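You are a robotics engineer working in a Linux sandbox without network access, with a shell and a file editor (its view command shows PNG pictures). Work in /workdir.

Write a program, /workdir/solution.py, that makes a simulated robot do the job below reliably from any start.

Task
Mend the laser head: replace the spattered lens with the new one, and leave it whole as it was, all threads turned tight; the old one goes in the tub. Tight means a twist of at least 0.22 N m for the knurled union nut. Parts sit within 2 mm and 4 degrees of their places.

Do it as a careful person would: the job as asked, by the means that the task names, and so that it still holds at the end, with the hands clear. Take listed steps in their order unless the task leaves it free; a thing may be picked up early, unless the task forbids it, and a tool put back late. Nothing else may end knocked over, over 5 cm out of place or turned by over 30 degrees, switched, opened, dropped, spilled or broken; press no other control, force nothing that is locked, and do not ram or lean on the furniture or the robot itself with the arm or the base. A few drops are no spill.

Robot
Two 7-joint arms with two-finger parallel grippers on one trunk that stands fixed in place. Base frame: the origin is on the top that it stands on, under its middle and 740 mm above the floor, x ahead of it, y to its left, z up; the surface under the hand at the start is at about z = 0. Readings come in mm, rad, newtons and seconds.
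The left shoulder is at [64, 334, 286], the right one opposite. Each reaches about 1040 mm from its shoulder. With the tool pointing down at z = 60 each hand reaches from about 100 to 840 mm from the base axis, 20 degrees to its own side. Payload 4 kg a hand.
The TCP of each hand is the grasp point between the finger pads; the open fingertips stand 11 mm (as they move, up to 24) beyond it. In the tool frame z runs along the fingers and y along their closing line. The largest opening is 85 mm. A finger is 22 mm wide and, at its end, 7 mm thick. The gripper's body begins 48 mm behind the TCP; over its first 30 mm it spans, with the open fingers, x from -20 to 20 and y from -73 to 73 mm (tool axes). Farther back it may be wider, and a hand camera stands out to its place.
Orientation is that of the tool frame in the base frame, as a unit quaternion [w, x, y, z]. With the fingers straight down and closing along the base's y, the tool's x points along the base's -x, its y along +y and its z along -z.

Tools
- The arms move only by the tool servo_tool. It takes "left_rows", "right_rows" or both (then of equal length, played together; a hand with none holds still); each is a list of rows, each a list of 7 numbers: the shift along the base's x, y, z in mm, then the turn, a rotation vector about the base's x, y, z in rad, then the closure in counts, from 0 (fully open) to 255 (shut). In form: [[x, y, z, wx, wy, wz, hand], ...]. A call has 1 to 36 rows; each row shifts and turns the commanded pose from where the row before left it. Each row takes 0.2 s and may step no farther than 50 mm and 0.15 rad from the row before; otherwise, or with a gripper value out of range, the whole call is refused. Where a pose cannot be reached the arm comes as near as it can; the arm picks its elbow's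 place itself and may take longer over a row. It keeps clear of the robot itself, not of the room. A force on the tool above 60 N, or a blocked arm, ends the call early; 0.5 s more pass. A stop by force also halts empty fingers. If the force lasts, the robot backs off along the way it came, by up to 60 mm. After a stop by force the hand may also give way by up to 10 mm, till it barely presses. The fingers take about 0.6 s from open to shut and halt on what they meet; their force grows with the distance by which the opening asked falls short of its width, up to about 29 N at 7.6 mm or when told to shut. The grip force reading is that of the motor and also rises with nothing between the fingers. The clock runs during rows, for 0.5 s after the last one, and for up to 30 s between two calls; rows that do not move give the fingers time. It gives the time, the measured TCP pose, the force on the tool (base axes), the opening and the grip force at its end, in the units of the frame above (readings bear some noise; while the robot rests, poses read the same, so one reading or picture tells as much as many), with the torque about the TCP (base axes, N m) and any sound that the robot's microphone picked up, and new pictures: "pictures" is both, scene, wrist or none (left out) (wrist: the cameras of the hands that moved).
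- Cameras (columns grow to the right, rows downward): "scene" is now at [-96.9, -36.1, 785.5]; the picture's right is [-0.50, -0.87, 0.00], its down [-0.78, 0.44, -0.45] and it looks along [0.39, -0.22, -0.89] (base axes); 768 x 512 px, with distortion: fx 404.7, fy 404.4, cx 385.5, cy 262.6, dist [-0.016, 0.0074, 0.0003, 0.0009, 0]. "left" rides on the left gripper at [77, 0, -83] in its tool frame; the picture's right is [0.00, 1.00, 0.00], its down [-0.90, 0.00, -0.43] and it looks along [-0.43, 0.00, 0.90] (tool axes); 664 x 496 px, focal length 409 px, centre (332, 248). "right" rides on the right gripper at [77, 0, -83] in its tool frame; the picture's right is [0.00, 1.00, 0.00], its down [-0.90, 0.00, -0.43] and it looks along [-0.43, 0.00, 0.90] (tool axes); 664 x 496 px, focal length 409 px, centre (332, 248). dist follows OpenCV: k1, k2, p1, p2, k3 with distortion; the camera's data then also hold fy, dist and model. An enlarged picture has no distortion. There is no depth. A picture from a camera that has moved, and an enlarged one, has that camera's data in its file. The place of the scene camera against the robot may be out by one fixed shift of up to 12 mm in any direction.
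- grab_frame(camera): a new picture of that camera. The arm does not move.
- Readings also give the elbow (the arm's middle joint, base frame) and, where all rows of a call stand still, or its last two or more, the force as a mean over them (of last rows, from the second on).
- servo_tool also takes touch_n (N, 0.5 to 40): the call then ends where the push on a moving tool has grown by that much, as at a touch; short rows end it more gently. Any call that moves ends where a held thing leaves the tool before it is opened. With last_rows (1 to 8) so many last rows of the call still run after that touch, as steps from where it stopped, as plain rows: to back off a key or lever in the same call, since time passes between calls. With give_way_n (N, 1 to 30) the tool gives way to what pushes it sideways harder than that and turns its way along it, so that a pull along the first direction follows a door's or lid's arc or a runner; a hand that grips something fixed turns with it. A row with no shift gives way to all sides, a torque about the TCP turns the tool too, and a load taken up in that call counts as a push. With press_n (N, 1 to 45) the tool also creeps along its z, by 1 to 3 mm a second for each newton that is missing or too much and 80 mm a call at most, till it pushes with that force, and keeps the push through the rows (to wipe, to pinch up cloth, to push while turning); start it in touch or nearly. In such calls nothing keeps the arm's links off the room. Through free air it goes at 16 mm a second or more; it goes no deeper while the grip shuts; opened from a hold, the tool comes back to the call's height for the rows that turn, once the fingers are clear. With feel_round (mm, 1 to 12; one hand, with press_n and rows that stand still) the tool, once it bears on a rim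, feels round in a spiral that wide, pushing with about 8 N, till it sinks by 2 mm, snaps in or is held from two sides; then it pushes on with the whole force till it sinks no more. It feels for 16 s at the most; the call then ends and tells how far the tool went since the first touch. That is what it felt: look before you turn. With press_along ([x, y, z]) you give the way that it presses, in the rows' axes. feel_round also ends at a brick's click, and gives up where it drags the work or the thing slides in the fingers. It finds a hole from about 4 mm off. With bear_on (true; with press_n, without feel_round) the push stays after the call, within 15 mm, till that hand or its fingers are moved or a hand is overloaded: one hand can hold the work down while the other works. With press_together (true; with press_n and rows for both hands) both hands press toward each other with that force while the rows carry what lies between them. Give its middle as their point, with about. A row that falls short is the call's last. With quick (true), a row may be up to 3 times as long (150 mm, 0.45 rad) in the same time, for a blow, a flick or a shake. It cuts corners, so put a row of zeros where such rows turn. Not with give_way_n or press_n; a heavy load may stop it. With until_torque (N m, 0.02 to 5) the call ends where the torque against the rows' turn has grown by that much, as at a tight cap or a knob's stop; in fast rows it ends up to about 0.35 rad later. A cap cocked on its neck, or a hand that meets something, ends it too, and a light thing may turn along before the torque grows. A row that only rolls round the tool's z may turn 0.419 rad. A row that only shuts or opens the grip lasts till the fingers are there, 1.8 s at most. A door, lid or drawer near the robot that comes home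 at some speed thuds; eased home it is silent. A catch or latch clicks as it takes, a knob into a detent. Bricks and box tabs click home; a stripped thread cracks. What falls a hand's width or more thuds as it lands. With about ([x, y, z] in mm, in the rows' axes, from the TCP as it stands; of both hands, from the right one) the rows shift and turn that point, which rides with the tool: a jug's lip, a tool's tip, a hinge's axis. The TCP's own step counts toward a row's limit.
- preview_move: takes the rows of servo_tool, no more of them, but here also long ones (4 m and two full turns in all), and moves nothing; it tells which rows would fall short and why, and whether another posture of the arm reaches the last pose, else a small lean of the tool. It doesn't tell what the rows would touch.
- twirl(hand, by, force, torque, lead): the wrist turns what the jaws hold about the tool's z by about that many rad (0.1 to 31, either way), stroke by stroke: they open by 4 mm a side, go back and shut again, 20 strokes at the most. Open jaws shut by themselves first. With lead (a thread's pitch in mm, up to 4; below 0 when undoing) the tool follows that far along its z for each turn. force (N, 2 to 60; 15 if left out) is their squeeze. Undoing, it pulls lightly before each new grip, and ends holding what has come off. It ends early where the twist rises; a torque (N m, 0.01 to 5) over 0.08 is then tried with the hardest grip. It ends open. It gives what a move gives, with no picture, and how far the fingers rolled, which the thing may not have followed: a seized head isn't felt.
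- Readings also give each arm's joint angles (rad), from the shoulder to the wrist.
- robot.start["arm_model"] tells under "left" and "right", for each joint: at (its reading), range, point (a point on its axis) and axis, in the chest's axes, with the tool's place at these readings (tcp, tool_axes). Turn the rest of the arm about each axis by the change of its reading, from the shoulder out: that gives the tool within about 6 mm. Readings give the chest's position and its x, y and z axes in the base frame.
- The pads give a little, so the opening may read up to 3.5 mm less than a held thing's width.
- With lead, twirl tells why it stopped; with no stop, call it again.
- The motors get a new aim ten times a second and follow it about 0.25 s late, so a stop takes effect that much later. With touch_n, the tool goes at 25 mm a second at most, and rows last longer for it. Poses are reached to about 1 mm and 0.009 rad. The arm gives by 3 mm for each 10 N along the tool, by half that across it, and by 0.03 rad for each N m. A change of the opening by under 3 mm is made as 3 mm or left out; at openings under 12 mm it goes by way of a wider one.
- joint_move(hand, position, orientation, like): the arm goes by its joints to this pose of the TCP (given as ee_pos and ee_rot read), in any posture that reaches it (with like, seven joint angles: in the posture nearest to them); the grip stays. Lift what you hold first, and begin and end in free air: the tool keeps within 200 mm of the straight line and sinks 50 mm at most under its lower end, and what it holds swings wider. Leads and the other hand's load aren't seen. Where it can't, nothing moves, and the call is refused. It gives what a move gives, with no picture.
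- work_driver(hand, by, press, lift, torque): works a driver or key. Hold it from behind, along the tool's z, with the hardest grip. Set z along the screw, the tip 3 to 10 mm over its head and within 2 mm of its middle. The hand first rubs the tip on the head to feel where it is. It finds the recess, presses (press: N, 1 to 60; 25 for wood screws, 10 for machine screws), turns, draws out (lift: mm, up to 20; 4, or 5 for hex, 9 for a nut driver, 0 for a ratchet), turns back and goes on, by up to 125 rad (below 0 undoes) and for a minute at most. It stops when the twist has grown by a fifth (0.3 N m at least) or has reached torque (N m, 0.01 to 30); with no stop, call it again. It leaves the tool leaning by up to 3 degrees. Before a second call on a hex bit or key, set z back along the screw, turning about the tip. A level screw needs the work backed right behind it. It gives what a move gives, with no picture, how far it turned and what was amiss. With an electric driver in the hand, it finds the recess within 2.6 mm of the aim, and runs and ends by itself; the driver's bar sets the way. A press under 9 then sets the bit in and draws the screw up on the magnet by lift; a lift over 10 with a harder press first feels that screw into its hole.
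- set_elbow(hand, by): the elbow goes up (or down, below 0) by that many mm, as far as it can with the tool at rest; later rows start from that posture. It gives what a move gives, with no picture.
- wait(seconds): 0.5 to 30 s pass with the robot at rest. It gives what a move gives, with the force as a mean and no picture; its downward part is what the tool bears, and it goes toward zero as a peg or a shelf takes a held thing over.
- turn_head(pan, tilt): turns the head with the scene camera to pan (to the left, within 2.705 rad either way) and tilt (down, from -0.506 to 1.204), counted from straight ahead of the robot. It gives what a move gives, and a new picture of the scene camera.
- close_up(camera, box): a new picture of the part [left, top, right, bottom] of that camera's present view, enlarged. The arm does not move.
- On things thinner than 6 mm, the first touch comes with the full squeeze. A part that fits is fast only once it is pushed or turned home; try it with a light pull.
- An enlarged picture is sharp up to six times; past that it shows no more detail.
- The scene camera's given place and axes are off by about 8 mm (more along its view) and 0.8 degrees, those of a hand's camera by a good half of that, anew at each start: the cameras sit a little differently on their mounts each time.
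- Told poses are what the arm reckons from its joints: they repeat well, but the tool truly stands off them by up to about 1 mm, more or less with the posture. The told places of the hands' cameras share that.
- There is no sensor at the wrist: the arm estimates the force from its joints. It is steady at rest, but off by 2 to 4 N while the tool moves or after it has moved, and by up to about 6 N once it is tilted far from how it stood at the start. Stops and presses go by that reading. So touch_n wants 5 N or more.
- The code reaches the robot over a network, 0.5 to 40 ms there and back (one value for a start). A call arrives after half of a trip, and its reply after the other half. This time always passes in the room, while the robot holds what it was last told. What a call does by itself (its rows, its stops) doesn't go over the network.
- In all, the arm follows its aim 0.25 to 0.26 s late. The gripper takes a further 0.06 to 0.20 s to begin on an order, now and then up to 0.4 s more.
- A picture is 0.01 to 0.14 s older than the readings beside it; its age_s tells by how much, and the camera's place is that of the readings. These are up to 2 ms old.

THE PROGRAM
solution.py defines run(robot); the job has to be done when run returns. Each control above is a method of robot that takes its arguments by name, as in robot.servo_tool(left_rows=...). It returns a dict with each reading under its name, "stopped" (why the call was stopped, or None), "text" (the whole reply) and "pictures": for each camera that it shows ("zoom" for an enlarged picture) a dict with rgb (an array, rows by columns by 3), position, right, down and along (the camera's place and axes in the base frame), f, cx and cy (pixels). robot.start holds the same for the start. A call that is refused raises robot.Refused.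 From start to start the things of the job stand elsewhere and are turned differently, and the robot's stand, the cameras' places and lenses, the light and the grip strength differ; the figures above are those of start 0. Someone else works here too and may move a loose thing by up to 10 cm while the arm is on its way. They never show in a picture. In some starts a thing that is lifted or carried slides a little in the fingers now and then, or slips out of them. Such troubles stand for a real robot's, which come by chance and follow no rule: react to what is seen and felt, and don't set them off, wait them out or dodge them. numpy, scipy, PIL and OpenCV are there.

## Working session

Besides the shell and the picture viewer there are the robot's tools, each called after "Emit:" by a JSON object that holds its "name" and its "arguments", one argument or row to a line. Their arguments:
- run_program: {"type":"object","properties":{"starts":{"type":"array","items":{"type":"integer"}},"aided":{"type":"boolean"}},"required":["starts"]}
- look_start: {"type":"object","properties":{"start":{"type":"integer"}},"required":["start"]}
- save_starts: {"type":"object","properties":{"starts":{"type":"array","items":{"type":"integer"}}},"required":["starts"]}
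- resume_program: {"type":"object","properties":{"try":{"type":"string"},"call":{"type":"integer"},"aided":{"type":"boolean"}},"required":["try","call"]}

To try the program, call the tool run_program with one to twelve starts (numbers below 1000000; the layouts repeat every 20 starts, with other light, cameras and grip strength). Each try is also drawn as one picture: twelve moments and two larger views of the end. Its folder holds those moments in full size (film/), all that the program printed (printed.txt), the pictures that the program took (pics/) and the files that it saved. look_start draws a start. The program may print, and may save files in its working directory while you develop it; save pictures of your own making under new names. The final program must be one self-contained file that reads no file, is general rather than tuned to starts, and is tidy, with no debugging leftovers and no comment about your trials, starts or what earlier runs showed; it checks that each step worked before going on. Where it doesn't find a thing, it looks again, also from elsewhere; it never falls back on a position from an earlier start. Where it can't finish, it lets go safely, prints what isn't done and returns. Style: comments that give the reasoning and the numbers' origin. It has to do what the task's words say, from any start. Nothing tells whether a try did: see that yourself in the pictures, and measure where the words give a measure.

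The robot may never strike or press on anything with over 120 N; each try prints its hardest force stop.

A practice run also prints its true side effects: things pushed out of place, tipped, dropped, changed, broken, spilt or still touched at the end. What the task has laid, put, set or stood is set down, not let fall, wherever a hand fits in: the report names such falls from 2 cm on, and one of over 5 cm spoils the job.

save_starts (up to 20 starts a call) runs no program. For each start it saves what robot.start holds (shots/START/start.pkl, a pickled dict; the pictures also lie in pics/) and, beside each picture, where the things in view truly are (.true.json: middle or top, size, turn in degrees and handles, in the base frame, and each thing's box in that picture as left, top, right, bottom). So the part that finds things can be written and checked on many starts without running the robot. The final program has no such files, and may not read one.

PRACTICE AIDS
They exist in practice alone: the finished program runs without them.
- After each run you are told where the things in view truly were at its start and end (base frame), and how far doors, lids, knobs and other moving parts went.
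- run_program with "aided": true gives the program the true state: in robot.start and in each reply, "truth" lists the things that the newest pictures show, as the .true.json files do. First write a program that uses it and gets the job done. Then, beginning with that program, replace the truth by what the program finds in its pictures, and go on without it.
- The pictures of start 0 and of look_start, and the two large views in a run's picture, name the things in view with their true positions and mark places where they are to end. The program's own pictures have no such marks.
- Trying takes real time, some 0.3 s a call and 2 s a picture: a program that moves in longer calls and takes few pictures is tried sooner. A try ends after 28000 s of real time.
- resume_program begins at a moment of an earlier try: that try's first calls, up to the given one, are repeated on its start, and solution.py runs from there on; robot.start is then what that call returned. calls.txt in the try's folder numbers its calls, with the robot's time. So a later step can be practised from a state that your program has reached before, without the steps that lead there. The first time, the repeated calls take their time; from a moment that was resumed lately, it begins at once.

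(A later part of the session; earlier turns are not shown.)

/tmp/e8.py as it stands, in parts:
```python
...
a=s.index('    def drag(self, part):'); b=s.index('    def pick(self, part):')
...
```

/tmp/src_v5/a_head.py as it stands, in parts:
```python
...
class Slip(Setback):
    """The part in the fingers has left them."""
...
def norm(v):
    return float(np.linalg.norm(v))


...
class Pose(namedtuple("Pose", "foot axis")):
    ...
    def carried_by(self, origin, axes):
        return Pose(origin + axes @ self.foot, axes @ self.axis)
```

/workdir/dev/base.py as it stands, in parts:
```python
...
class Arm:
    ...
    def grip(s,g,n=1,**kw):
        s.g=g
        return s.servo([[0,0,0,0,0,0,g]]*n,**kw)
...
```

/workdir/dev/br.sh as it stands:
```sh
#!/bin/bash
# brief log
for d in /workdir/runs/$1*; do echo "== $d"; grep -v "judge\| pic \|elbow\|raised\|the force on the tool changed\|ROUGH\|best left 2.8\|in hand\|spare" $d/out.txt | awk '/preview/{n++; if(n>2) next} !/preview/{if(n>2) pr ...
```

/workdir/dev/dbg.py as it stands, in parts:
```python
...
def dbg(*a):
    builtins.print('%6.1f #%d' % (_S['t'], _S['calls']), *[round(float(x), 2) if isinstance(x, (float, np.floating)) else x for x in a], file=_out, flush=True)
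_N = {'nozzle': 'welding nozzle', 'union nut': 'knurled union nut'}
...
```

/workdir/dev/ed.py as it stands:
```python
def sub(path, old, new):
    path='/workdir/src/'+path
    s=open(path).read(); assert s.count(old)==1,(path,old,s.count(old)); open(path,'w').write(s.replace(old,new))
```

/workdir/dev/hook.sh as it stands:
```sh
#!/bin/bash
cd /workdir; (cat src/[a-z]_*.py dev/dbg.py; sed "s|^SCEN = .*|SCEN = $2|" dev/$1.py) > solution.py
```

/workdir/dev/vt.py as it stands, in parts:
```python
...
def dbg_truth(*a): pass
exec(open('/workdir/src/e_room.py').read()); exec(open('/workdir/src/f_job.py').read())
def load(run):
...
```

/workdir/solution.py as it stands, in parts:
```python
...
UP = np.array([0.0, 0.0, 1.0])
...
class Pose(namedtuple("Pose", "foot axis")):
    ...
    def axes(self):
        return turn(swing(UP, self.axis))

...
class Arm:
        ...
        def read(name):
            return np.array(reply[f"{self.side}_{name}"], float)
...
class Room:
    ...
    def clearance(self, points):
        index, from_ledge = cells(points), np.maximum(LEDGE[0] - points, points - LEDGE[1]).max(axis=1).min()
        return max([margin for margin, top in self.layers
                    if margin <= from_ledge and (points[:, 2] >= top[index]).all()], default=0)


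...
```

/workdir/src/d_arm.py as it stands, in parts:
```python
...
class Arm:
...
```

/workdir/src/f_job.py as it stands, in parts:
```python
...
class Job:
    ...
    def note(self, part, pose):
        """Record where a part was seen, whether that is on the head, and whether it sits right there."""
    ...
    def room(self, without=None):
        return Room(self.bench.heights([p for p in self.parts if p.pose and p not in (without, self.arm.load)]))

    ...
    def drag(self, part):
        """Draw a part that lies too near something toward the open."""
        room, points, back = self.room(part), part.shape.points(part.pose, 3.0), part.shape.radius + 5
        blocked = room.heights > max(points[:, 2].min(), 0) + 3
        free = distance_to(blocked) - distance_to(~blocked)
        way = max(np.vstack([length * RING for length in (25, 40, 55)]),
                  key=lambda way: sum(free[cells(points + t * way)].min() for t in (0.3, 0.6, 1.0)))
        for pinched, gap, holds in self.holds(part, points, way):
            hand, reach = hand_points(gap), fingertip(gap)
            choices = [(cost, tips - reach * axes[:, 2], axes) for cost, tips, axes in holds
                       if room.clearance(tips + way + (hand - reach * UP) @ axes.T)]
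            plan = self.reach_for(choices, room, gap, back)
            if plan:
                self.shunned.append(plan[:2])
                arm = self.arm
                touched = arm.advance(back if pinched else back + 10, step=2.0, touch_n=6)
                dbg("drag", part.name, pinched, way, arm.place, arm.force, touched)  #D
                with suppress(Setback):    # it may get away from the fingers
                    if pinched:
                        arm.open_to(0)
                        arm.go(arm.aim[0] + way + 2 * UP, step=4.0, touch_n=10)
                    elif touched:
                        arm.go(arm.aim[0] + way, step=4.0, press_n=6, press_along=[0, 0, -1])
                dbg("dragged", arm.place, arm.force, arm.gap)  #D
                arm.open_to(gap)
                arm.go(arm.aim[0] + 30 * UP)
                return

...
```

```bash
cd /workdir; dev/br.sh 043_start1014 200 | grep -v "close \[\|preview\|stroke" | head -120
```

```text
== /workdir/runs/043_start1014
   0.0 #2 leaflet 120 182 -7.0
   0.0 #2 STEP load None [] ['new lens']
 354.1 #10 best left 10.8 [ 71.52  73.52 130.  ] 0.8 [-0.23 -0.23 -0.94] 1
 358.3 #14 best left 3.66 [ 84.14  43.05 130.  ] -0.8 [-0.33  0.   -0.94] 2
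 365.1 #18 best left 12.3 [ 71.52  73.52 130.  ] -2.3 [-0.23 -0.23 -0.94] 1
 369.5 #20 INSPECT new lens c [47.11 44.05 18.12] tilt 89.78 sure 0.89 ERR [0.1 0.1 0.1] true tilt 90
 369.5 #20 STEP load None [] []
 382.9 #25 best right 36.02 [60.23 57.18 38.75] 2.35 [-0.47 -0.47 -0.74] 1
 397.6 #30 drag new lens True [38.89 38.89  0.  ] [59.9 58.  39.4] [-1.2  0.9  0.3] False
 402.1 #32 MOVED new lens [47. 44. 19.] [86. 83. 20.] 79 hand [60.2 57.4 39.2]
 402.1 #32 dragged [99.4 96.5 41. ] [-2.  -0.5 -1.3] 14.9
 403.7 #34 SETBACK no grip had room at the new lens
 406.9 #36 STEP load None [] ['new lens']
 424.2 #45 best left 7.47 [ 87.95  80.22 130.  ] 0.8 [ 0.  0. -1.] 1
 433.8 #51 best right 2.8 [ 87.95  80.22 130.  ] -0.8 [ 0.  0. -1.] 1
 438.7 #53 INSPECT new lens c [88.37 79.91 18.12] tilt 90.04 sure 0.95 ERR [-0.6 -0.1  0.1] true tilt 90
 438.7 #53 STEP load None [] []
 446.7 #57 best left 10.51 [88.38 79.9  36.28] 0.5 [-0.  0. -1.] 2
 454.6 #61 SEE new lens c [88.46 79.85 17.99] tilt 89.81 sure 0.99 ERR [-0.5 -0.2 -0. ] true tilt 90
 460.5 #65 STEP load new lens [] []
 460.5 #66 GRIP new lens c [88.65 79.65 55.52] tilt 89.98 sure 0.99 ERR [-0.4 -0.3  0.5] true tilt 90
 460.5 #67 GRIP new lens c [88.64 79.66 55.51] tilt 89.98 sure 0.98 ERR [-0.4 -0.3  0.5] true tilt 90
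 460.5 #68 best left 42.77 [337.98  56.19  35.64] -0.78 [ 0. -0. -1.] 90
 471.4 #73 GRIP new lens c [337.29  55.91  29.74] tilt 90.17 sure 0.99 ERR [ 0.3 -0.1  0.7] true tilt 90
 474.8 #75 set down new lens [338.    63.5   17.95] [ 0. -1. -0.] 0.01
 476.8 #78 SEE new lens c [337.88  56.91  17.63] tilt 89.89 sure 0.99 ERR [-0.1 -0.1 -0.4] true tilt 90
 476.8 #78 STEP load None [] []
 478.0 #80 best left 11.93 [337.84  40.35  32.94] -0.54 [ 0.    0.54 -0.84] 2
 481.8 #84 SEE new lens c [337.88  56.65  17.92] tilt 89.91 sure 0.96 ERR [-0.1 -0.3 -0.1] true tilt 90
 487.9 #88 STEP load new lens [] []
 487.9 #89 GRIP new lens c [338.65  57.22  38.51] tilt 89.99 sure 0.86 ERR [-0.3  0.2  0.5] true tilt 90
 487.9 #90 GRIP new lens c [338.65  57.23  38.5 ] tilt 89.97 sure 0.86 ERR [-0.4  0.2  0.5] true tilt 90
 487.9 #91 best left -4.84 [ 314.51 -261.02   24.54] 0.21 [ 0.42 -0.73 -0.54] 50
 502.2 #96 GRIP new lens c [ 322.28 -274.3    18.76] tilt 0.45 sure 0.77 ERR [ 0.3 -0.3 -1.2] true tilt 0
 506.1 #98 set down new lens [ 322. -274.    0.] [ 0. -0.  1.] -0.86
 508.1 #101 SEE new lens c [ 322.   -274.49    6.83] tilt 0.29 sure 0.94 ERR [ 0.   0.5 -1.2] true tilt 0
 508.1 #101 STEP load None [] []
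 511.3 #104 best left 2.13 [ 321.97 -274.39   27.99] -0.05 [ 0. -0. -1.] 15
 517.0 #108 SEE new lens c [ 321.91 -274.22    7.12] tilt 0.25 sure 0.97 ERR [-0.1  0.8 -0.9] true tilt 0
 523.3 #112 STEP load new lens [] []
 523.3 #113 GRIP new lens c [ 322.73 -274.8    27.63] tilt 0.41 sure 0.98 ERR [-0.3  0.2 -0.4] true tilt 0
 528.6 #117 GRIP new lens c [224.94 100.46 131.39] tilt 0.25 sure 0.91 ERR [-0.1  0.5 -0.6] true tilt 0
 530.1 #119 GRIP new lens c [225.19  99.78 116.6 ] tilt 0.17 sure 0.97 ERR [ 0.2  0.8 -0.4] true tilt 0
 533.5 #121 on head new lens -0.0 [ 0.9 -2.3 -0.4]
 535.5 #124 SEE new lens c [225.15 100.19 106.56] tilt 0.42 sure 0.93 ERR [ 0.1  0.2 -0.4] true tilt 0
 535.5 #125 head [224.92 100.47  -0.  ] 0.78
 535.5 #125 STEP load None ['new lens'] []
 537.4 #127 best left 2.26 [343.53 137.61  48.18] -0.07 [ 0.   -0.01 -1.  ] 18
 541.6 #131 SEE nozzle c [343.66 137.33  39.67] tilt 0.68 sure 0.72 ERR [-0.3  0.3 -2.3] true tilt 0
 549.4 #135 STEP load nozzle ['new lens'] []
 549.4 #136 GRIP nozzle c [344.06 137.65  62.42] tilt 0.13 sure 0.79 ERR [-0.9 -0.4  0.4] true tilt 0
 551.7 #138 MOVED knurled union nut [328. 236.  18.] [328. 251.  18.] 0 hand [343.8 138.   67.8]
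 551.7 #138    stopped: stopped in row 8 (left hand): the held thing left the tool; the commanded pose is now the measured one
 551.7 #138     heard: thud
 551.7 #138 SLIP the nozzle slipped out of the fingers [285.35 118.95 145.52]
 554.8 #140 STEP load None ['new lens'] ['nozzle', 'new lens']
 568.4 #152 INSPECT nozzle c [348.96 188.94  14.44] tilt 99.39 sure 0.76 ERR [-0.  -0.1  0.4] true tilt 100
 568.4 #152 STEP load None ['new lens'] ['new lens']
 586.1 #164 INSPECT new lens c [225.09  99.98 106.59] tilt 0.45 sure 0.94 ERR [ 0.1 -0.  -0.4] true tilt 0
 586.1 #164 STEP load None ['new lens'] []
 595.0 #166 best left 8.03 [347.99 183.98  34.44] -1.27 [ 0.    0.01 -1.  ] 15
 598.0 #170 SEE nozzle c [348.3  188.91  14.77] tilt 98.57 sure 0.76 ERR [-0.7 -0.1  0.8] true tilt 100
 605.0 #174 STEP load nozzle ['new lens'] []
 605.0 #175 GRIP nozzle c [348.12 189.32  33.39] tilt 99.68 sure 0.7 ERR [-0.9  1.3 -0.6] true tilt 100
 605.0 #176 GRIP nozzle c [348.07 189.27  33.52] tilt 99.62 sure 0.7 ERR [0.1 1.3 0.5] true tilt 100
 605.0 #177 best left 45.96 [343.77 141.9   34.86] 2.16 [ 0.   -0.02 -1.  ] 85
 621.1 #182 GRIP nozzle c [344.15 135.5   25.23] tilt 100.1 sure 0.64 ERR [ 0.1 -0.5 -0.8] true tilt 100
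 624.6 #184 set down nozzle [343.8  177.39  20.68] [ 0.   -0.99 -0.17] -0.89
 627.2 #187 SEE nozzle c [338.92 135.46  12.63] tilt 99.53 sure 0.66 ERR [-0.1 -0.5 -1.4] true tilt 99
 627.2 #187 STEP load None ['new lens'] []
 628.7 #189 best left 14.45 [339.54 127.52  27.66] -0.54 [-0.05  0.67 -0.74] 1
 636.2 #193 SEE nozzle c [338.97 135.98  13.8 ] tilt 98.94 sure 0.86 ERR [-0.  -0.  -0.2] true tilt 99
 643.0 #197 STEP load nozzle ['new lens'] []
 643.0 #198 GRIP nozzle c [339.27 134.72  24.49] tilt 134.6 sure 0.55 ERR [ 0.3  2.7 10.5] true tilt 100
 643.0 #199 GRIP nozzle c [338.93 136.42  18.18] tilt 122.95 sure 0.61 ERR [-0.1  5.4  5.2] true tilt 100
 643.0 #200 best left 44.9 [339.88  80.53  45.17] -0.67 [-0.01  0.32 -0.95] 63
 650.7 #201    stopped: stopped in row 3 (left hand): the held thing left the tool; the commanded pose is now the measured one
 650.7 #201 SLIP the nozzle slipped out of the fingers [335.53 171.29  94.14]
 654.9 #203 STEP load None ['new lens'] ['nozzle']
 671.0 #215 INSPECT nozzle c [339.1  131.58  12.4 ] tilt 100.55 sure 0.8 ERR [ 0.1 -0.4 -0.6] true tilt 100
 671.0 #215 STEP load None ['new lens'] []
 675.8 #217 best left 39.69 [339.95 123.39  27.29] -0.51 [-0.07  0.68 -0.73] 1
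 678.8 #221 SEE nozzle c [339.03 131.63  13.4 ] tilt 99.38 sure 0.88 ERR [ 0.  -0.4  0.4] true tilt 100
 685.9 #225 STEP load nozzle ['new lens'] []
 685.9 #226 GRIP nozzle c [339.14 132.39  34.  ] tilt 99.07 sure 0.7 ERR [ 0.1  1.4 -0. ] true tilt 100
 685.9 #227 GRIP nozzle c [339.14 132.66  33.99] tilt 99.07 sure 0.7 ERR [ 0.1  0.7 -0. ] true tilt 100
 685.9 #228 best left -8.62 [339.82  91.93  48.47] -1.63 [ 0.   -0.84 -0.54] 43
 697.3 #231 GRIP nozzle c [340.05  74.97  50.53] tilt 1.24 sure 0.57 ERR [ 0.1 -1.  -4.5] true tilt 1
 702.0 #233 set down nozzle [340.  76.   0.] [0. 0. 1.] -3.8
 705.0 #236 SEE nozzle c [339.83  77.58  39.75] tilt 0.57 sure 0.61 ERR [-0.2 -1.4 -2.3] true tilt 0
 705.0 #236 STEP load None ['new lens'] []
 710.8 #239 best left 2.29 [339.84  77.5   47.93] -0.15 [-0.    0.01 -1.  ] 18
 716.1 #243 SEE nozzle c [339.25  79.81  39.99] tilt 0.63 sure 0.83 ERR [-0.7  0.8 -2. ] true tilt 0
 723.2 #247 STEP load nozzle ['new lens'] []
 723.2 #248 GRIP nozzle c [339.24  78.94  62.79] tilt 0.43 sure 0.83 ERR [-0.8  0.9 -0.2] true tilt 0
 727.0 #252 GRIP nozzle c [224.82 100.63 175.24] tilt 0.34 sure 0.85 ERR [-0.2  0.6  0.2] true tilt 1
 728.7 #254 GRIP nozzle c [224.46  99.9  159.42] tilt 0.12 sure 0.86 ERR [-0.5 -0.1  0.4] true tilt 0
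 731.9 #256 on head nozzle 0.32 [-0.9 -1.9 -3.2]
 734.6 #259 SEE nozzle c [225.07 100.17 148.63] tilt 0.39 sure 0.8 ERR [-0.9  0.2 -1.4] true tilt 0
 734.6 #260 head [225.54  99.71  -0.  ] 0.81
 734.6 #260 STEP load None ['new lens', 'nozzle'] []
 736.4 #262 best left 2.37 [328.52 235.5   44.45] -0.12 [-0.01  0.01 -1.  ] 18
 740.6 #266 SEE union nut c [332.34 233.59  20.47] tilt 4.49 sure 0.15 ERR [  4.3 -17.4   2.5] true tilt 0
 740.6 #266 SETBACK the union nut is not where it should be
 744.0 #268 STEP load None ['new lens', 'nozzle'] ['union nut']
 759.7 #280 INSPECT union nut c [328.28 250.59  17.39] tilt 1.05 sure 0.87 ERR [ 0.3 -0.4 -0.6] true tilt 0
 759.7 #280 STEP load None ['new lens', 'nozzle'] []
 764.8 #282 best left 2.35 [328.66 250.9   44.31] -0.08 [-0.01 -0.01 -1.  ] 18
 767.9 #286 SEE union nut c [328.18 250.85  17.41] tilt 0.88 sure 0.9 ERR [ 0.2 -0.2 -0.6] true tilt 0
 774.5 #290 STEP load union nut ['new lens', 'nozzle'] []
 774.5 #291 GRIP union nut c [327.62 251.05  36.38] tilt 1.31 sure 0.95 ERR [-0.4  0.1 -0.6] true tilt 0
 780.1 #295 GRIP union nut c [225.11  99.32 219.18] tilt 0.22 sure 0.97 ERR [-0.9  0.3 -0.8] true tilt 1
 782.1 #297 GRIP union nut c [225.39  99.73 191.17] tilt 0.16 sure 0.96 ERR [-0.6 -0.3 -0.8] true tilt 1
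 791.5 #299 on head union nut 0.27 [-0.9 -1.7 -1.9]
 793.8 #302 SEE union nut c [225.04 100.02 119.68] tilt 1.02 sure 0.91 ERR [ 0.   0.  -0.3] true tilt 0
 793.8 #302 STEP load None ['new lens', 'nozzle', 'union nut'] []
 802.6 #307 tip [226.7  99.  143.7] [ 0.1 -1.  -0.4]
 851.0 #325    stopped: stopped in row 13 (left hand): the torque grew by the amount asked; the commanded pose is now the measured one
 908.3 #343    stopped: stopped in row 33 (left hand): the torque grew by the amount asked; the commanded pose is now the measured one
```

```bash
cd /workdir; cat > /tmp/e9.py <<'E'
exec(open('/workdir/dev/ed.py').read())
sub('f_job.py','''            choices = [(cost, tips - reach * axes[:, 2], axes) for cost, tips, axes in holds
                       if room.clearance(tips + way + (hand - reach * UP) @ axes.T)]
''','''            choices = [(cost + 60 * (not room.clearance(tips + way + (hand - reach * UP) @ axes.T)),
                        tips - reach * axes[:, 2], axes) for cost, tips, axes in holds]
''')
E
python3 /tmp/e9.py; dev/build.sh final; awk 'length>120' solution.py; cp solution.py /tmp/final_v7.py; mkdir -p /tmp/bak_v7; cp -r src /tmp/bak_v7; dev/build.sh
```

```text
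(no output)
```

Emit:
{"name": "run_program", "arguments": {
  "starts": [1020,1021,1022,1023,1024,1025,1026,1027,1028,1029,1030,1031]
}}

```text
start 1020: the program ran to its end; ended at 566 s after 313 calls; force stops 0; side effects: none; picture: runs/044_start1020/film.png
truly, at the start (base frame, mm): new lens middle [458.0, -84.0, 8.0], turned 133.0 degrees; welding nozzle middle [275.0, -100.0, 150.0], turned -90.0 degrees; knurled union nut middle [275.0, -100.0, 114.0], turned -90.0 degrees; used tub top [275.0, -285.0, 4.0], turned -90.0 degrees; laser head leaflet middle [618.0, -176.0, 133.0], turned -92.0 degrees; tub middle [275.0, -285.0, 16.0], turned -90.0 degrees
truly, at the end (base frame, mm): welding nozzle middle [276.0, -100.0, 150.0], turned -104.0 degrees; knurled union nut middle [275.0, -100.0, 114.0], turned 65.0 degrees; spattered lens middle [277.0, -285.0, 12.0], turned -61.0 degrees; used tub top [275.0, -285.0, 4.0], turned -90.0 degrees
The laser head is mended.

start 1021: the program ran to its end; ended at 569 s after 329 calls; force stops 0; side effects: none; picture: runs/044_start1021/film.png
truly, at the start (base frame, mm): new lens middle [216.0, 90.0, 13.0], turned -174.0 degrees; welding nozzle middle [275.0, 50.0, 150.0], turned -90.0 degrees; knurled union nut middle [275.0, 50.0, 114.0], turned -90.0 degrees; used tub top [275.0, -135.0, 4.0], turned -90.0 degrees; tub middle [275.0, -135.0, 16.0], turned -90.0 degrees; laser head leaflet middle [574.0, 91.0, 133.0], turned -76.0 degrees; optics pad middle [270.0, 220.0, 3.0], turned -90.0 degrees
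truly, at the end (base frame, mm): welding nozzle middle [275.0, 50.0, 150.0], turned -90.0 degrees; knurled union nut middle [275.0, 50.0, 114.0], turned 47.0 degrees; spattered lens middle [277.0, -134.0, 12.0], turned -60.0 degrees; used tub top [275.0, -135.0, 4.0], turned -90.0 degrees
The laser head is mended.

start 1022: the program ran to its end; ended at 556 s after 311 calls; force stops 0; side effects: none; picture: runs/044_start1022/film.png
truly, at the start (base frame, mm): new lens middle [196.0, 91.0, 8.0], turned 169.0 degrees; welding nozzle middle [275.0, 50.0, 150.0], turned -90.0 degrees; knurled union nut middle [275.0, 50.0, 114.0], turned -90.0 degrees; used tub top [275.0, -135.0, 4.0], turned -90.0 degrees; laser head leaflet middle [608.0, 76.0, 133.0], turned -109.0 degrees; optics pad middle [270.0, 220.0, 3.0], turned -90.0 degrees; tub middle [275.0, -135.0, 16.0], turned -90.0 degrees
truly, at the end (base frame, mm): welding nozzle middle [275.0, 49.0, 150.0], turned -82.0 degrees; knurled union nut middle [275.0, 50.0, 114.0], turned 48.0 degrees; spattered lens middle [277.0, -135.0, 12.0], turned -58.0 degrees; used tub top [275.0, -135.0, 4.0], turned -90.0 degrees
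The laser head is mended.

start 1023: the program ran to its end; ended at 567 s after 315 calls; force stops 0; side effects: none; picture: runs/044_start1023/film.png
truly, at the start (base frame, mm): new lens middle [198.0, 261.0, 14.0], turned -21.0 degrees; welding nozzle middle [275.0, 100.0, 150.0], turned -90.0 degrees; knurled union nut middle [275.0, 100.0, 114.0], turned -90.0 degrees; used tub top [275.0, -85.0, 4.0], turned -90.0 degrees; laser head leaflet middle [486.0, 160.0, 133.0], turned -86.0 degrees; tub middle [275.0, -85.0, 16.0], turned -90.0 degrees
truly, at the end (base frame, mm): welding nozzle middle [276.0, 100.0, 150.0], turned -102.0 degrees; knurled union nut middle [275.0, 100.0, 114.0], turned 53.0 degrees; spattered lens middle [276.0, -85.0, 12.0], turned -75.0 degrees; used tub top [275.0, -85.0, 4.0], turned -90.0 degrees
The laser head is mended.

start 1024: the program ran to its end; ended at 617 s after 355 calls; force stops 0; side effects: none; picture: runs/044_start1024/film.png
truly, at the start (base frame, mm): new lens middle [157.0, 242.0, 11.0], turned -123.0 degrees; welding nozzle middle [275.0, 50.0, 150.0], turned -90.0 degrees; knurled union nut middle [275.0, 50.0, 114.0], turned -90.0 degrees; used tub top [275.0, -135.0, 4.0], turned -90.0 degrees; laser head leaflet middle [557.0, 70.0, 133.0], turned -106.0 degrees
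truly, at the end (base frame, mm): welding nozzle middle [276.0, 50.0, 150.0], turned -112.0 degrees; knurled union nut middle [275.0, 50.0, 114.0], turned 49.0 degrees; spattered lens middle [278.0, -135.0, 12.0], turned -60.0 degrees; used tub top [275.0, -135.0, 4.0], turned -90.0 degrees
The laser head is mended.

start 1025: the program ran to its end; ended at 542 s after 312 calls; force stops 0; side effects: none; picture: runs/044_start1025/film.png
truly, at the start (base frame, mm): new lens middle [373.0, 184.0, 8.0], turned 127.0 degrees; welding nozzle middle [275.0, 50.0, 150.0], turned -90.0 degrees; knurled union nut middle [275.0, 50.0, 114.0], turned -90.0 degrees; used tub top [275.0, -135.0, 4.0], turned -90.0 degrees; optics pad middle [270.0, 220.0, 3.0], turned -90.0 degrees
truly, at the end (base frame, mm): welding nozzle middle [275.0, 50.0, 150.0], turned -98.0 degrees; knurled union nut middle [275.0, 50.0, 114.0], turned 63.0 degrees; spattered lens middle [276.0, -135.0, 12.0], turned -60.0 degrees; used tub top [275.0, -135.0, 4.0], turned -90.0 degrees
The laser head is mended.

start 1026: the program ran to its end; ended at 650 s after 379 calls; force stops 0; side effects: none; picture: runs/044_start1026/film.png
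truly, at the start (base frame, mm): new lens middle [132.0, 145.0, 8.0], turned -140.0 degrees; welding nozzle middle [225.0, 50.0, 150.0], turned -90.0 degrees; knurled union nut middle [225.0, 50.0, 114.0], turned -90.0 degrees; used tub top [225.0, -135.0, 4.0], turned -90.0 degrees; laser head leaflet middle [442.0, 131.0, 133.0], turned -105.0 degrees
truly, at the end (base frame, mm): welding nozzle middle [226.0, 50.0, 150.0], turned -94.0 degrees; knurled union nut middle [225.0, 50.0, 114.0], turned 42.0 degrees; spattered lens middle [226.0, -134.0, 12.0], turned -60.0 degrees; used tub top [225.0, -135.0, 4.0], turned -90.0 degrees
The laser head is mended.

start 1027: the program ran to its end; ended at 603 s after 346 calls; force stops 0; side effects: none; picture: runs/044_start1027/film.png
truly, at the start (base frame, mm): new lens middle [88.0, 59.0, 8.0], turned 79.0 degrees; welding nozzle middle [225.0, 100.0, 150.0], turned -90.0 degrees; knurled union nut middle [225.0, 100.0, 114.0], turned -90.0 degrees; used tub top [225.0, -85.0, 4.0], turned -90.0 degrees; laser head leaflet middle [428.0, 220.0, 133.0], turned -95.0 degrees; tub middle [225.0, -85.0, 16.0], turned -90.0 degrees; optics pad middle [220.0, 270.0, 3.0], turned -90.0 degrees
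truly, at the end (base frame, mm): welding nozzle middle [225.0, 100.0, 150.0], turned -87.0 degrees; knurled union nut middle [225.0, 100.0, 114.0], turned 62.0 degrees; spattered lens middle [227.0, -86.0, 12.0], turned -60.0 degrees; used tub top [225.0, -85.0, 4.0], turned -90.0 degrees
The laser head is mended.

start 1028: the program ran to its end; ended at 569 s after 320 calls; force stops 0; side effects: none; picture: runs/044_start1028/film.png
truly, at the start (base frame, mm): new lens middle [84.0, 176.0, 8.0], turned 100.0 degrees; welding nozzle middle [175.0, 0.0, 150.0], turned -90.0 degrees; knurled union nut middle [175.0, 0.0, 114.0], turned -90.0 degrees; used tub top [175.0, -185.0, 4.0], turned -90.0 degrees; laser head leaflet middle [421.0, 114.0, 133.0], turned -79.0 degrees
truly, at the end (base frame, mm): welding nozzle middle [175.0, -1.0, 150.0], turned -78.0 degrees; knurled union nut middle [175.0, 0.0, 114.0], turned 49.0 degrees; spattered lens middle [177.0, -186.0, 12.0], turned -45.0 degrees; used tub top [175.0, -185.0, 4.0], turned -90.0 degrees
The laser head is mended.

start 1029: the program ran to its end; ended at 603 s after 337 calls; force stops 0; side effects: none; picture: runs/044_start1029/film.png
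truly, at the start (base frame, mm): new lens middle [285.0, -34.0, 8.0], turned 55.0 degrees; welding nozzle middle [275.0, 50.0, 150.0], turned -90.0 degrees; knurled union nut middle [275.0, 50.0, 114.0], turned -90.0 degrees; used tub top [275.0, -135.0, 4.0], turned -90.0 degrees; laser head leaflet middle [478.0, 21.0, 133.0], turned -92.0 degrees; optics pad middle [270.0, 220.0, 3.0], turned -90.0 degrees
truly, at the end (base frame, mm): welding nozzle middle [275.0, 49.0, 150.0], turned -80.0 degrees; knurled union nut middle [275.0, 50.0, 114.0], turned -27.0 degrees; spattered lens middle [277.0, -135.0, 12.0], turned -60.0 degrees; used tub top [275.0, -135.0, 4.0], turned -90.0 degrees
Once more, as the fingers did not close on the union nut.
The laser head is mended.

start 1030: the program ran to its end; ended at 565 s after 319 calls; force stops 0; side effects: none; picture: runs/044_start1030/film.png
truly, at the start (base frame, mm): new lens middle [136.0, 88.0, 8.0], turned -116.0 degrees; welding nozzle middle [275.0, 50.0, 150.0], turned -90.0 degrees; knurled union nut middle [275.0, 50.0, 114.0], turned -90.0 degrees; used tub top [275.0, -135.0, 4.0], turned -90.0 degrees; laser head leaflet middle [498.0, -56.0, 133.0], turned -77.0 degrees; optics pad middle [270.0, 220.0, 3.0], turned -90.0 degrees; tub middle [275.0, -135.0, 16.0], turned -90.0 degrees
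truly, at the end (base frame, mm): welding nozzle middle [275.0, 50.0, 150.0], turned -67.0 degrees; knurled union nut middle [275.0, 50.0, 114.0], turned 39.0 degrees; spattered lens middle [277.0, -135.0, 12.0], turned -60.0 degrees; used tub top [275.0, -135.0, 4.0], turned -90.0 degrees
The laser head is mended.

start 1031: the program ran to its end; ended at 561 s after 313 calls; force stops 0; side effects: none; picture: runs/044_start1031/film.png
truly, at the start (base frame, mm): new lens middle [160.0, -103.0, 8.0], turned -92.0 degrees; welding nozzle middle [275.0, 0.0, 150.0], turned -90.0 degrees; knurled union nut middle [275.0, 0.0, 114.0], turned -90.0 degrees; used tub top [275.0, -185.0, 4.0], turned -90.0 degrees; laser head leaflet middle [579.0, 47.0, 133.0], turned -79.0 degrees; optics pad middle [270.0, 170.0, 3.0], turned -90.0 degrees
truly, at the end (base frame, mm): welding nozzle middle [276.0, 0.0, 150.0], turned -96.0 degrees; knurled union nut middle [275.0, 0.0, 114.0], turned 59.0 degrees; spattered lens middle [277.0, -186.0, 12.0], turned -62.0 degrees; used tub top [275.0, -185.0, 4.0], turned -90.0 degrees
The laser head is mended.
```

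```bash
cd /workdir; dev/br.sh 044_start1029 200 | grep -v "preview" | grep -B8 -A22 SETBACK; grep -h twists runs/044*/out.txt | cut -c1-150
```

```text
 375.6 #214 GRIP nozzle c [276.1   49.82 174.27] tilt 0.3 sure 0.89
 377.1 #216 GRIP nozzle c [275.8   48.81 160.4 ] tilt 0.52 sure 0.89
 380.2 #218 on head nozzle 0.4 [-0.4  0.5 -1.3]
 382.7 #221 SEE nozzle c [274.94  50.12 148.1 ] tilt 0.41 sure 0.81
 382.7 #222 head [275.6   49.39  -0.  ] 0.77
 382.7 #222 STEP load None ['new lens', 'nozzle'] []
 384.6 #224 best left 2.17 [340.72 310.4   43.75] 0.16 [-0. -0. -1.] 18
 390.1 #228 SEE union nut c [340.77 310.36  17.25] tilt 0.1 sure 0.89
 395.2 #231 SETBACK the fingers did not close on the union nut
 398.5 #233 STEP load None ['new lens', 'nozzle'] ['union nut']
 413.4 #245 INSPECT union nut c [436.46 319.62  16.76] tilt 0.37 sure 0.75
 413.4 #245 STEP load None ['new lens', 'nozzle'] []
 419.3 #247 best left 5.63 [436.6  319.52  43.68] 1.53 [-0.01  0.   -1.  ] 4
 426.3 #251 SEE union nut c [436.65 319.33  18.33] tilt 1.08 sure 0.86
 432.9 #255 STEP load union nut ['new lens', 'nozzle'] []
 432.9 #256 GRIP union nut c [437.22 319.68  38.09] tilt 1.63 sure 0.84
 438.6 #260 GRIP union nut c [275.29  49.02 219.39] tilt 0.35 sure 0.95
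 440.7 #262 GRIP union nut c [276.08  49.54 191.56] tilt 0.25 sure 0.94
 450.8 #265 on head union nut 0.56 [-0.4  0.9  0. ]
 453.2 #268 SEE union nut c [275.24  50.08 119.54] tilt 0.85 sure 0.87
 453.2 #268 STEP load None ['new lens', 'nozzle', 'union nut'] []
 462.2 #273 tip [275.9  48.6 143.8] [1.1 1.3 1.9]
 466.3 #278 close [275.3  50.6 144.8] 54.1 [-0.8  0.2  0.9] [-0.1   0.   -0.21]
 474.4 #279 stroke False 20.49 [-0.08  0.1  -0.11] [-3.5 -0.2  0.6]
 485.7 #284 close [275.2  49.8 145. ] 54.1 [-0.5 -1.   1.6] [-0.08  0.19 -0.22]
 496.1 #285    stopped: stopped in row 35 (left hand): the torque grew by the amount asked; the commanded pose is now the measured one
 496.1 #285 stroke True 15.74 [-0.08 -0.25 -0.14] [-1.1  1.9  0.5]
 507.0 #290 close [275.4  49.9 145.4] 53.6 [-1.8  0.7  2.9] [ 0.16  0.21 -0.22]
 515.4 #291 stroke False 10.93 [-0.21  0.09 -0.17] [-2.5  3.6 -0.3]
 526.9 #296 close [275.5  49.5 145. ] 52.9 [-2.6  1.1  1.5] [-0.24  0.06 -0.14]
 534.4 #297 stroke False 6.13 [-0.1   0.03 -0.03] [-1.2  0.5  0.4]
 553.9 #303 twists [0.34 0.66 0.54] [ 0.6 -0.7  0.5]
 556.0 #319 twists [0.3  0.15 0.41 0.34 0.65] [ 0.9  1.  -0.3]
 543.0 #301 twists [0.43 0.5 ] [-1.3  1.2 -0.8]
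 554.8 #305 twists [0.62 0.97] [-0.7 -0.1 -0.5]
 604.7 #345 twists [0.38 0.37] [ 1.3 -2.1 -2.7]
 529.9 #302 twists [0.19 0.43 0.8 ] [-0.2 -1.5 -0.1]
 587.1 #340 twists [-0.02  0.09 -0.03  0.13  0.16  0.04  0.09  0.08  0.13  0.   -0.08  0.02  0.08  0.09] [-0.6 -1.  -1. ]
 636.7 #369 twists [0.43 0.67] [-0.7 -0.1 -0.6]
 588.7 #335 twists [0.34 0.4  0.78] [-0.5 -1.5  1.6]
 557.0 #310 twists [0.37 0.32 0.32 0.41] [ 1.9 -2.6 -1.6]
 587.9 #326 twists [0.29 0.54 0.51] [ 0.2  2.1 -1. ]
 552.2 #309 twists [0.34 0.32 0.35 0.39 0.42] [-0.9 -0.3  3. ]
 548.3 #303 twists [0.39 0.31 0.63] [ 1.1 -0.3  0.5]
```

```bash
cd /workdir; cat > dev/x13.py <<'E'
SCEN = None
_follow = Arm.follow; _D = dict(rng=None, left=SCEN[1], due=None, load=None)
def follow(self, poses, **stop_at):
    if _D['rng'] is None: _D['rng'] = np.random.default_rng(int(abs(self.robot.start['left_ee_pos'][0]) * 10) + SCEN[0])
    rng = _D['rng']
    if self.load is not _D['load']:
        _D['load'] = self.load
        _D['due'] = rng.uniform(20, 380) if self.load and _D['left'] and rng.random() < SCEN[2] else None
    if self.load and _D['due'] is not None and len(poses) > 2 and not stop_at:
        d = np.cumsum([norm(b[0] - a[0]) for a, b in zip([self.aim] + poses, poses)])
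        k = int(np.searchsorted(d, _D['due']))
        if k < min(len(poses), 34):
            _D['due'] = None; _D['left'] -= 1; part = self.load; poses = poses[:k + 3]
            rows = self.rows(poses)
            for r in rows[max(k - 1, 0):]: r[6] = int(255 * (1 - (part.width + 10) / 85))
            self.load = _D['load'] = None
            self.note(self.robot.servo_tool(**{self.side + '_rows': rows})); self.aim = self.place, self.axes
            part.pose = self.grip.carried_by(self.place, self.axes); self.closure = rows[-1][6]
            self.robot.wait(seconds=2)
            t = [t for t in self.robot.grab_frame(camera='scene')['truth'] if t['name'] == _N.get(part.name, part.name)]
            dbg('ROUND dropped', part.name, 'at', part.pose.foot, '->', *([np.array(t[0]['centre']), t[0]['tilt']] if t else []))
            raise Slip(part)
        _D['due'] -= d[-1]
    return _follow(self, poses, **stop_at)
Arm.follow = follow
E
dev/hook.sh x13 "(1, 4, 0.75)"
```

```text
(no output)
```

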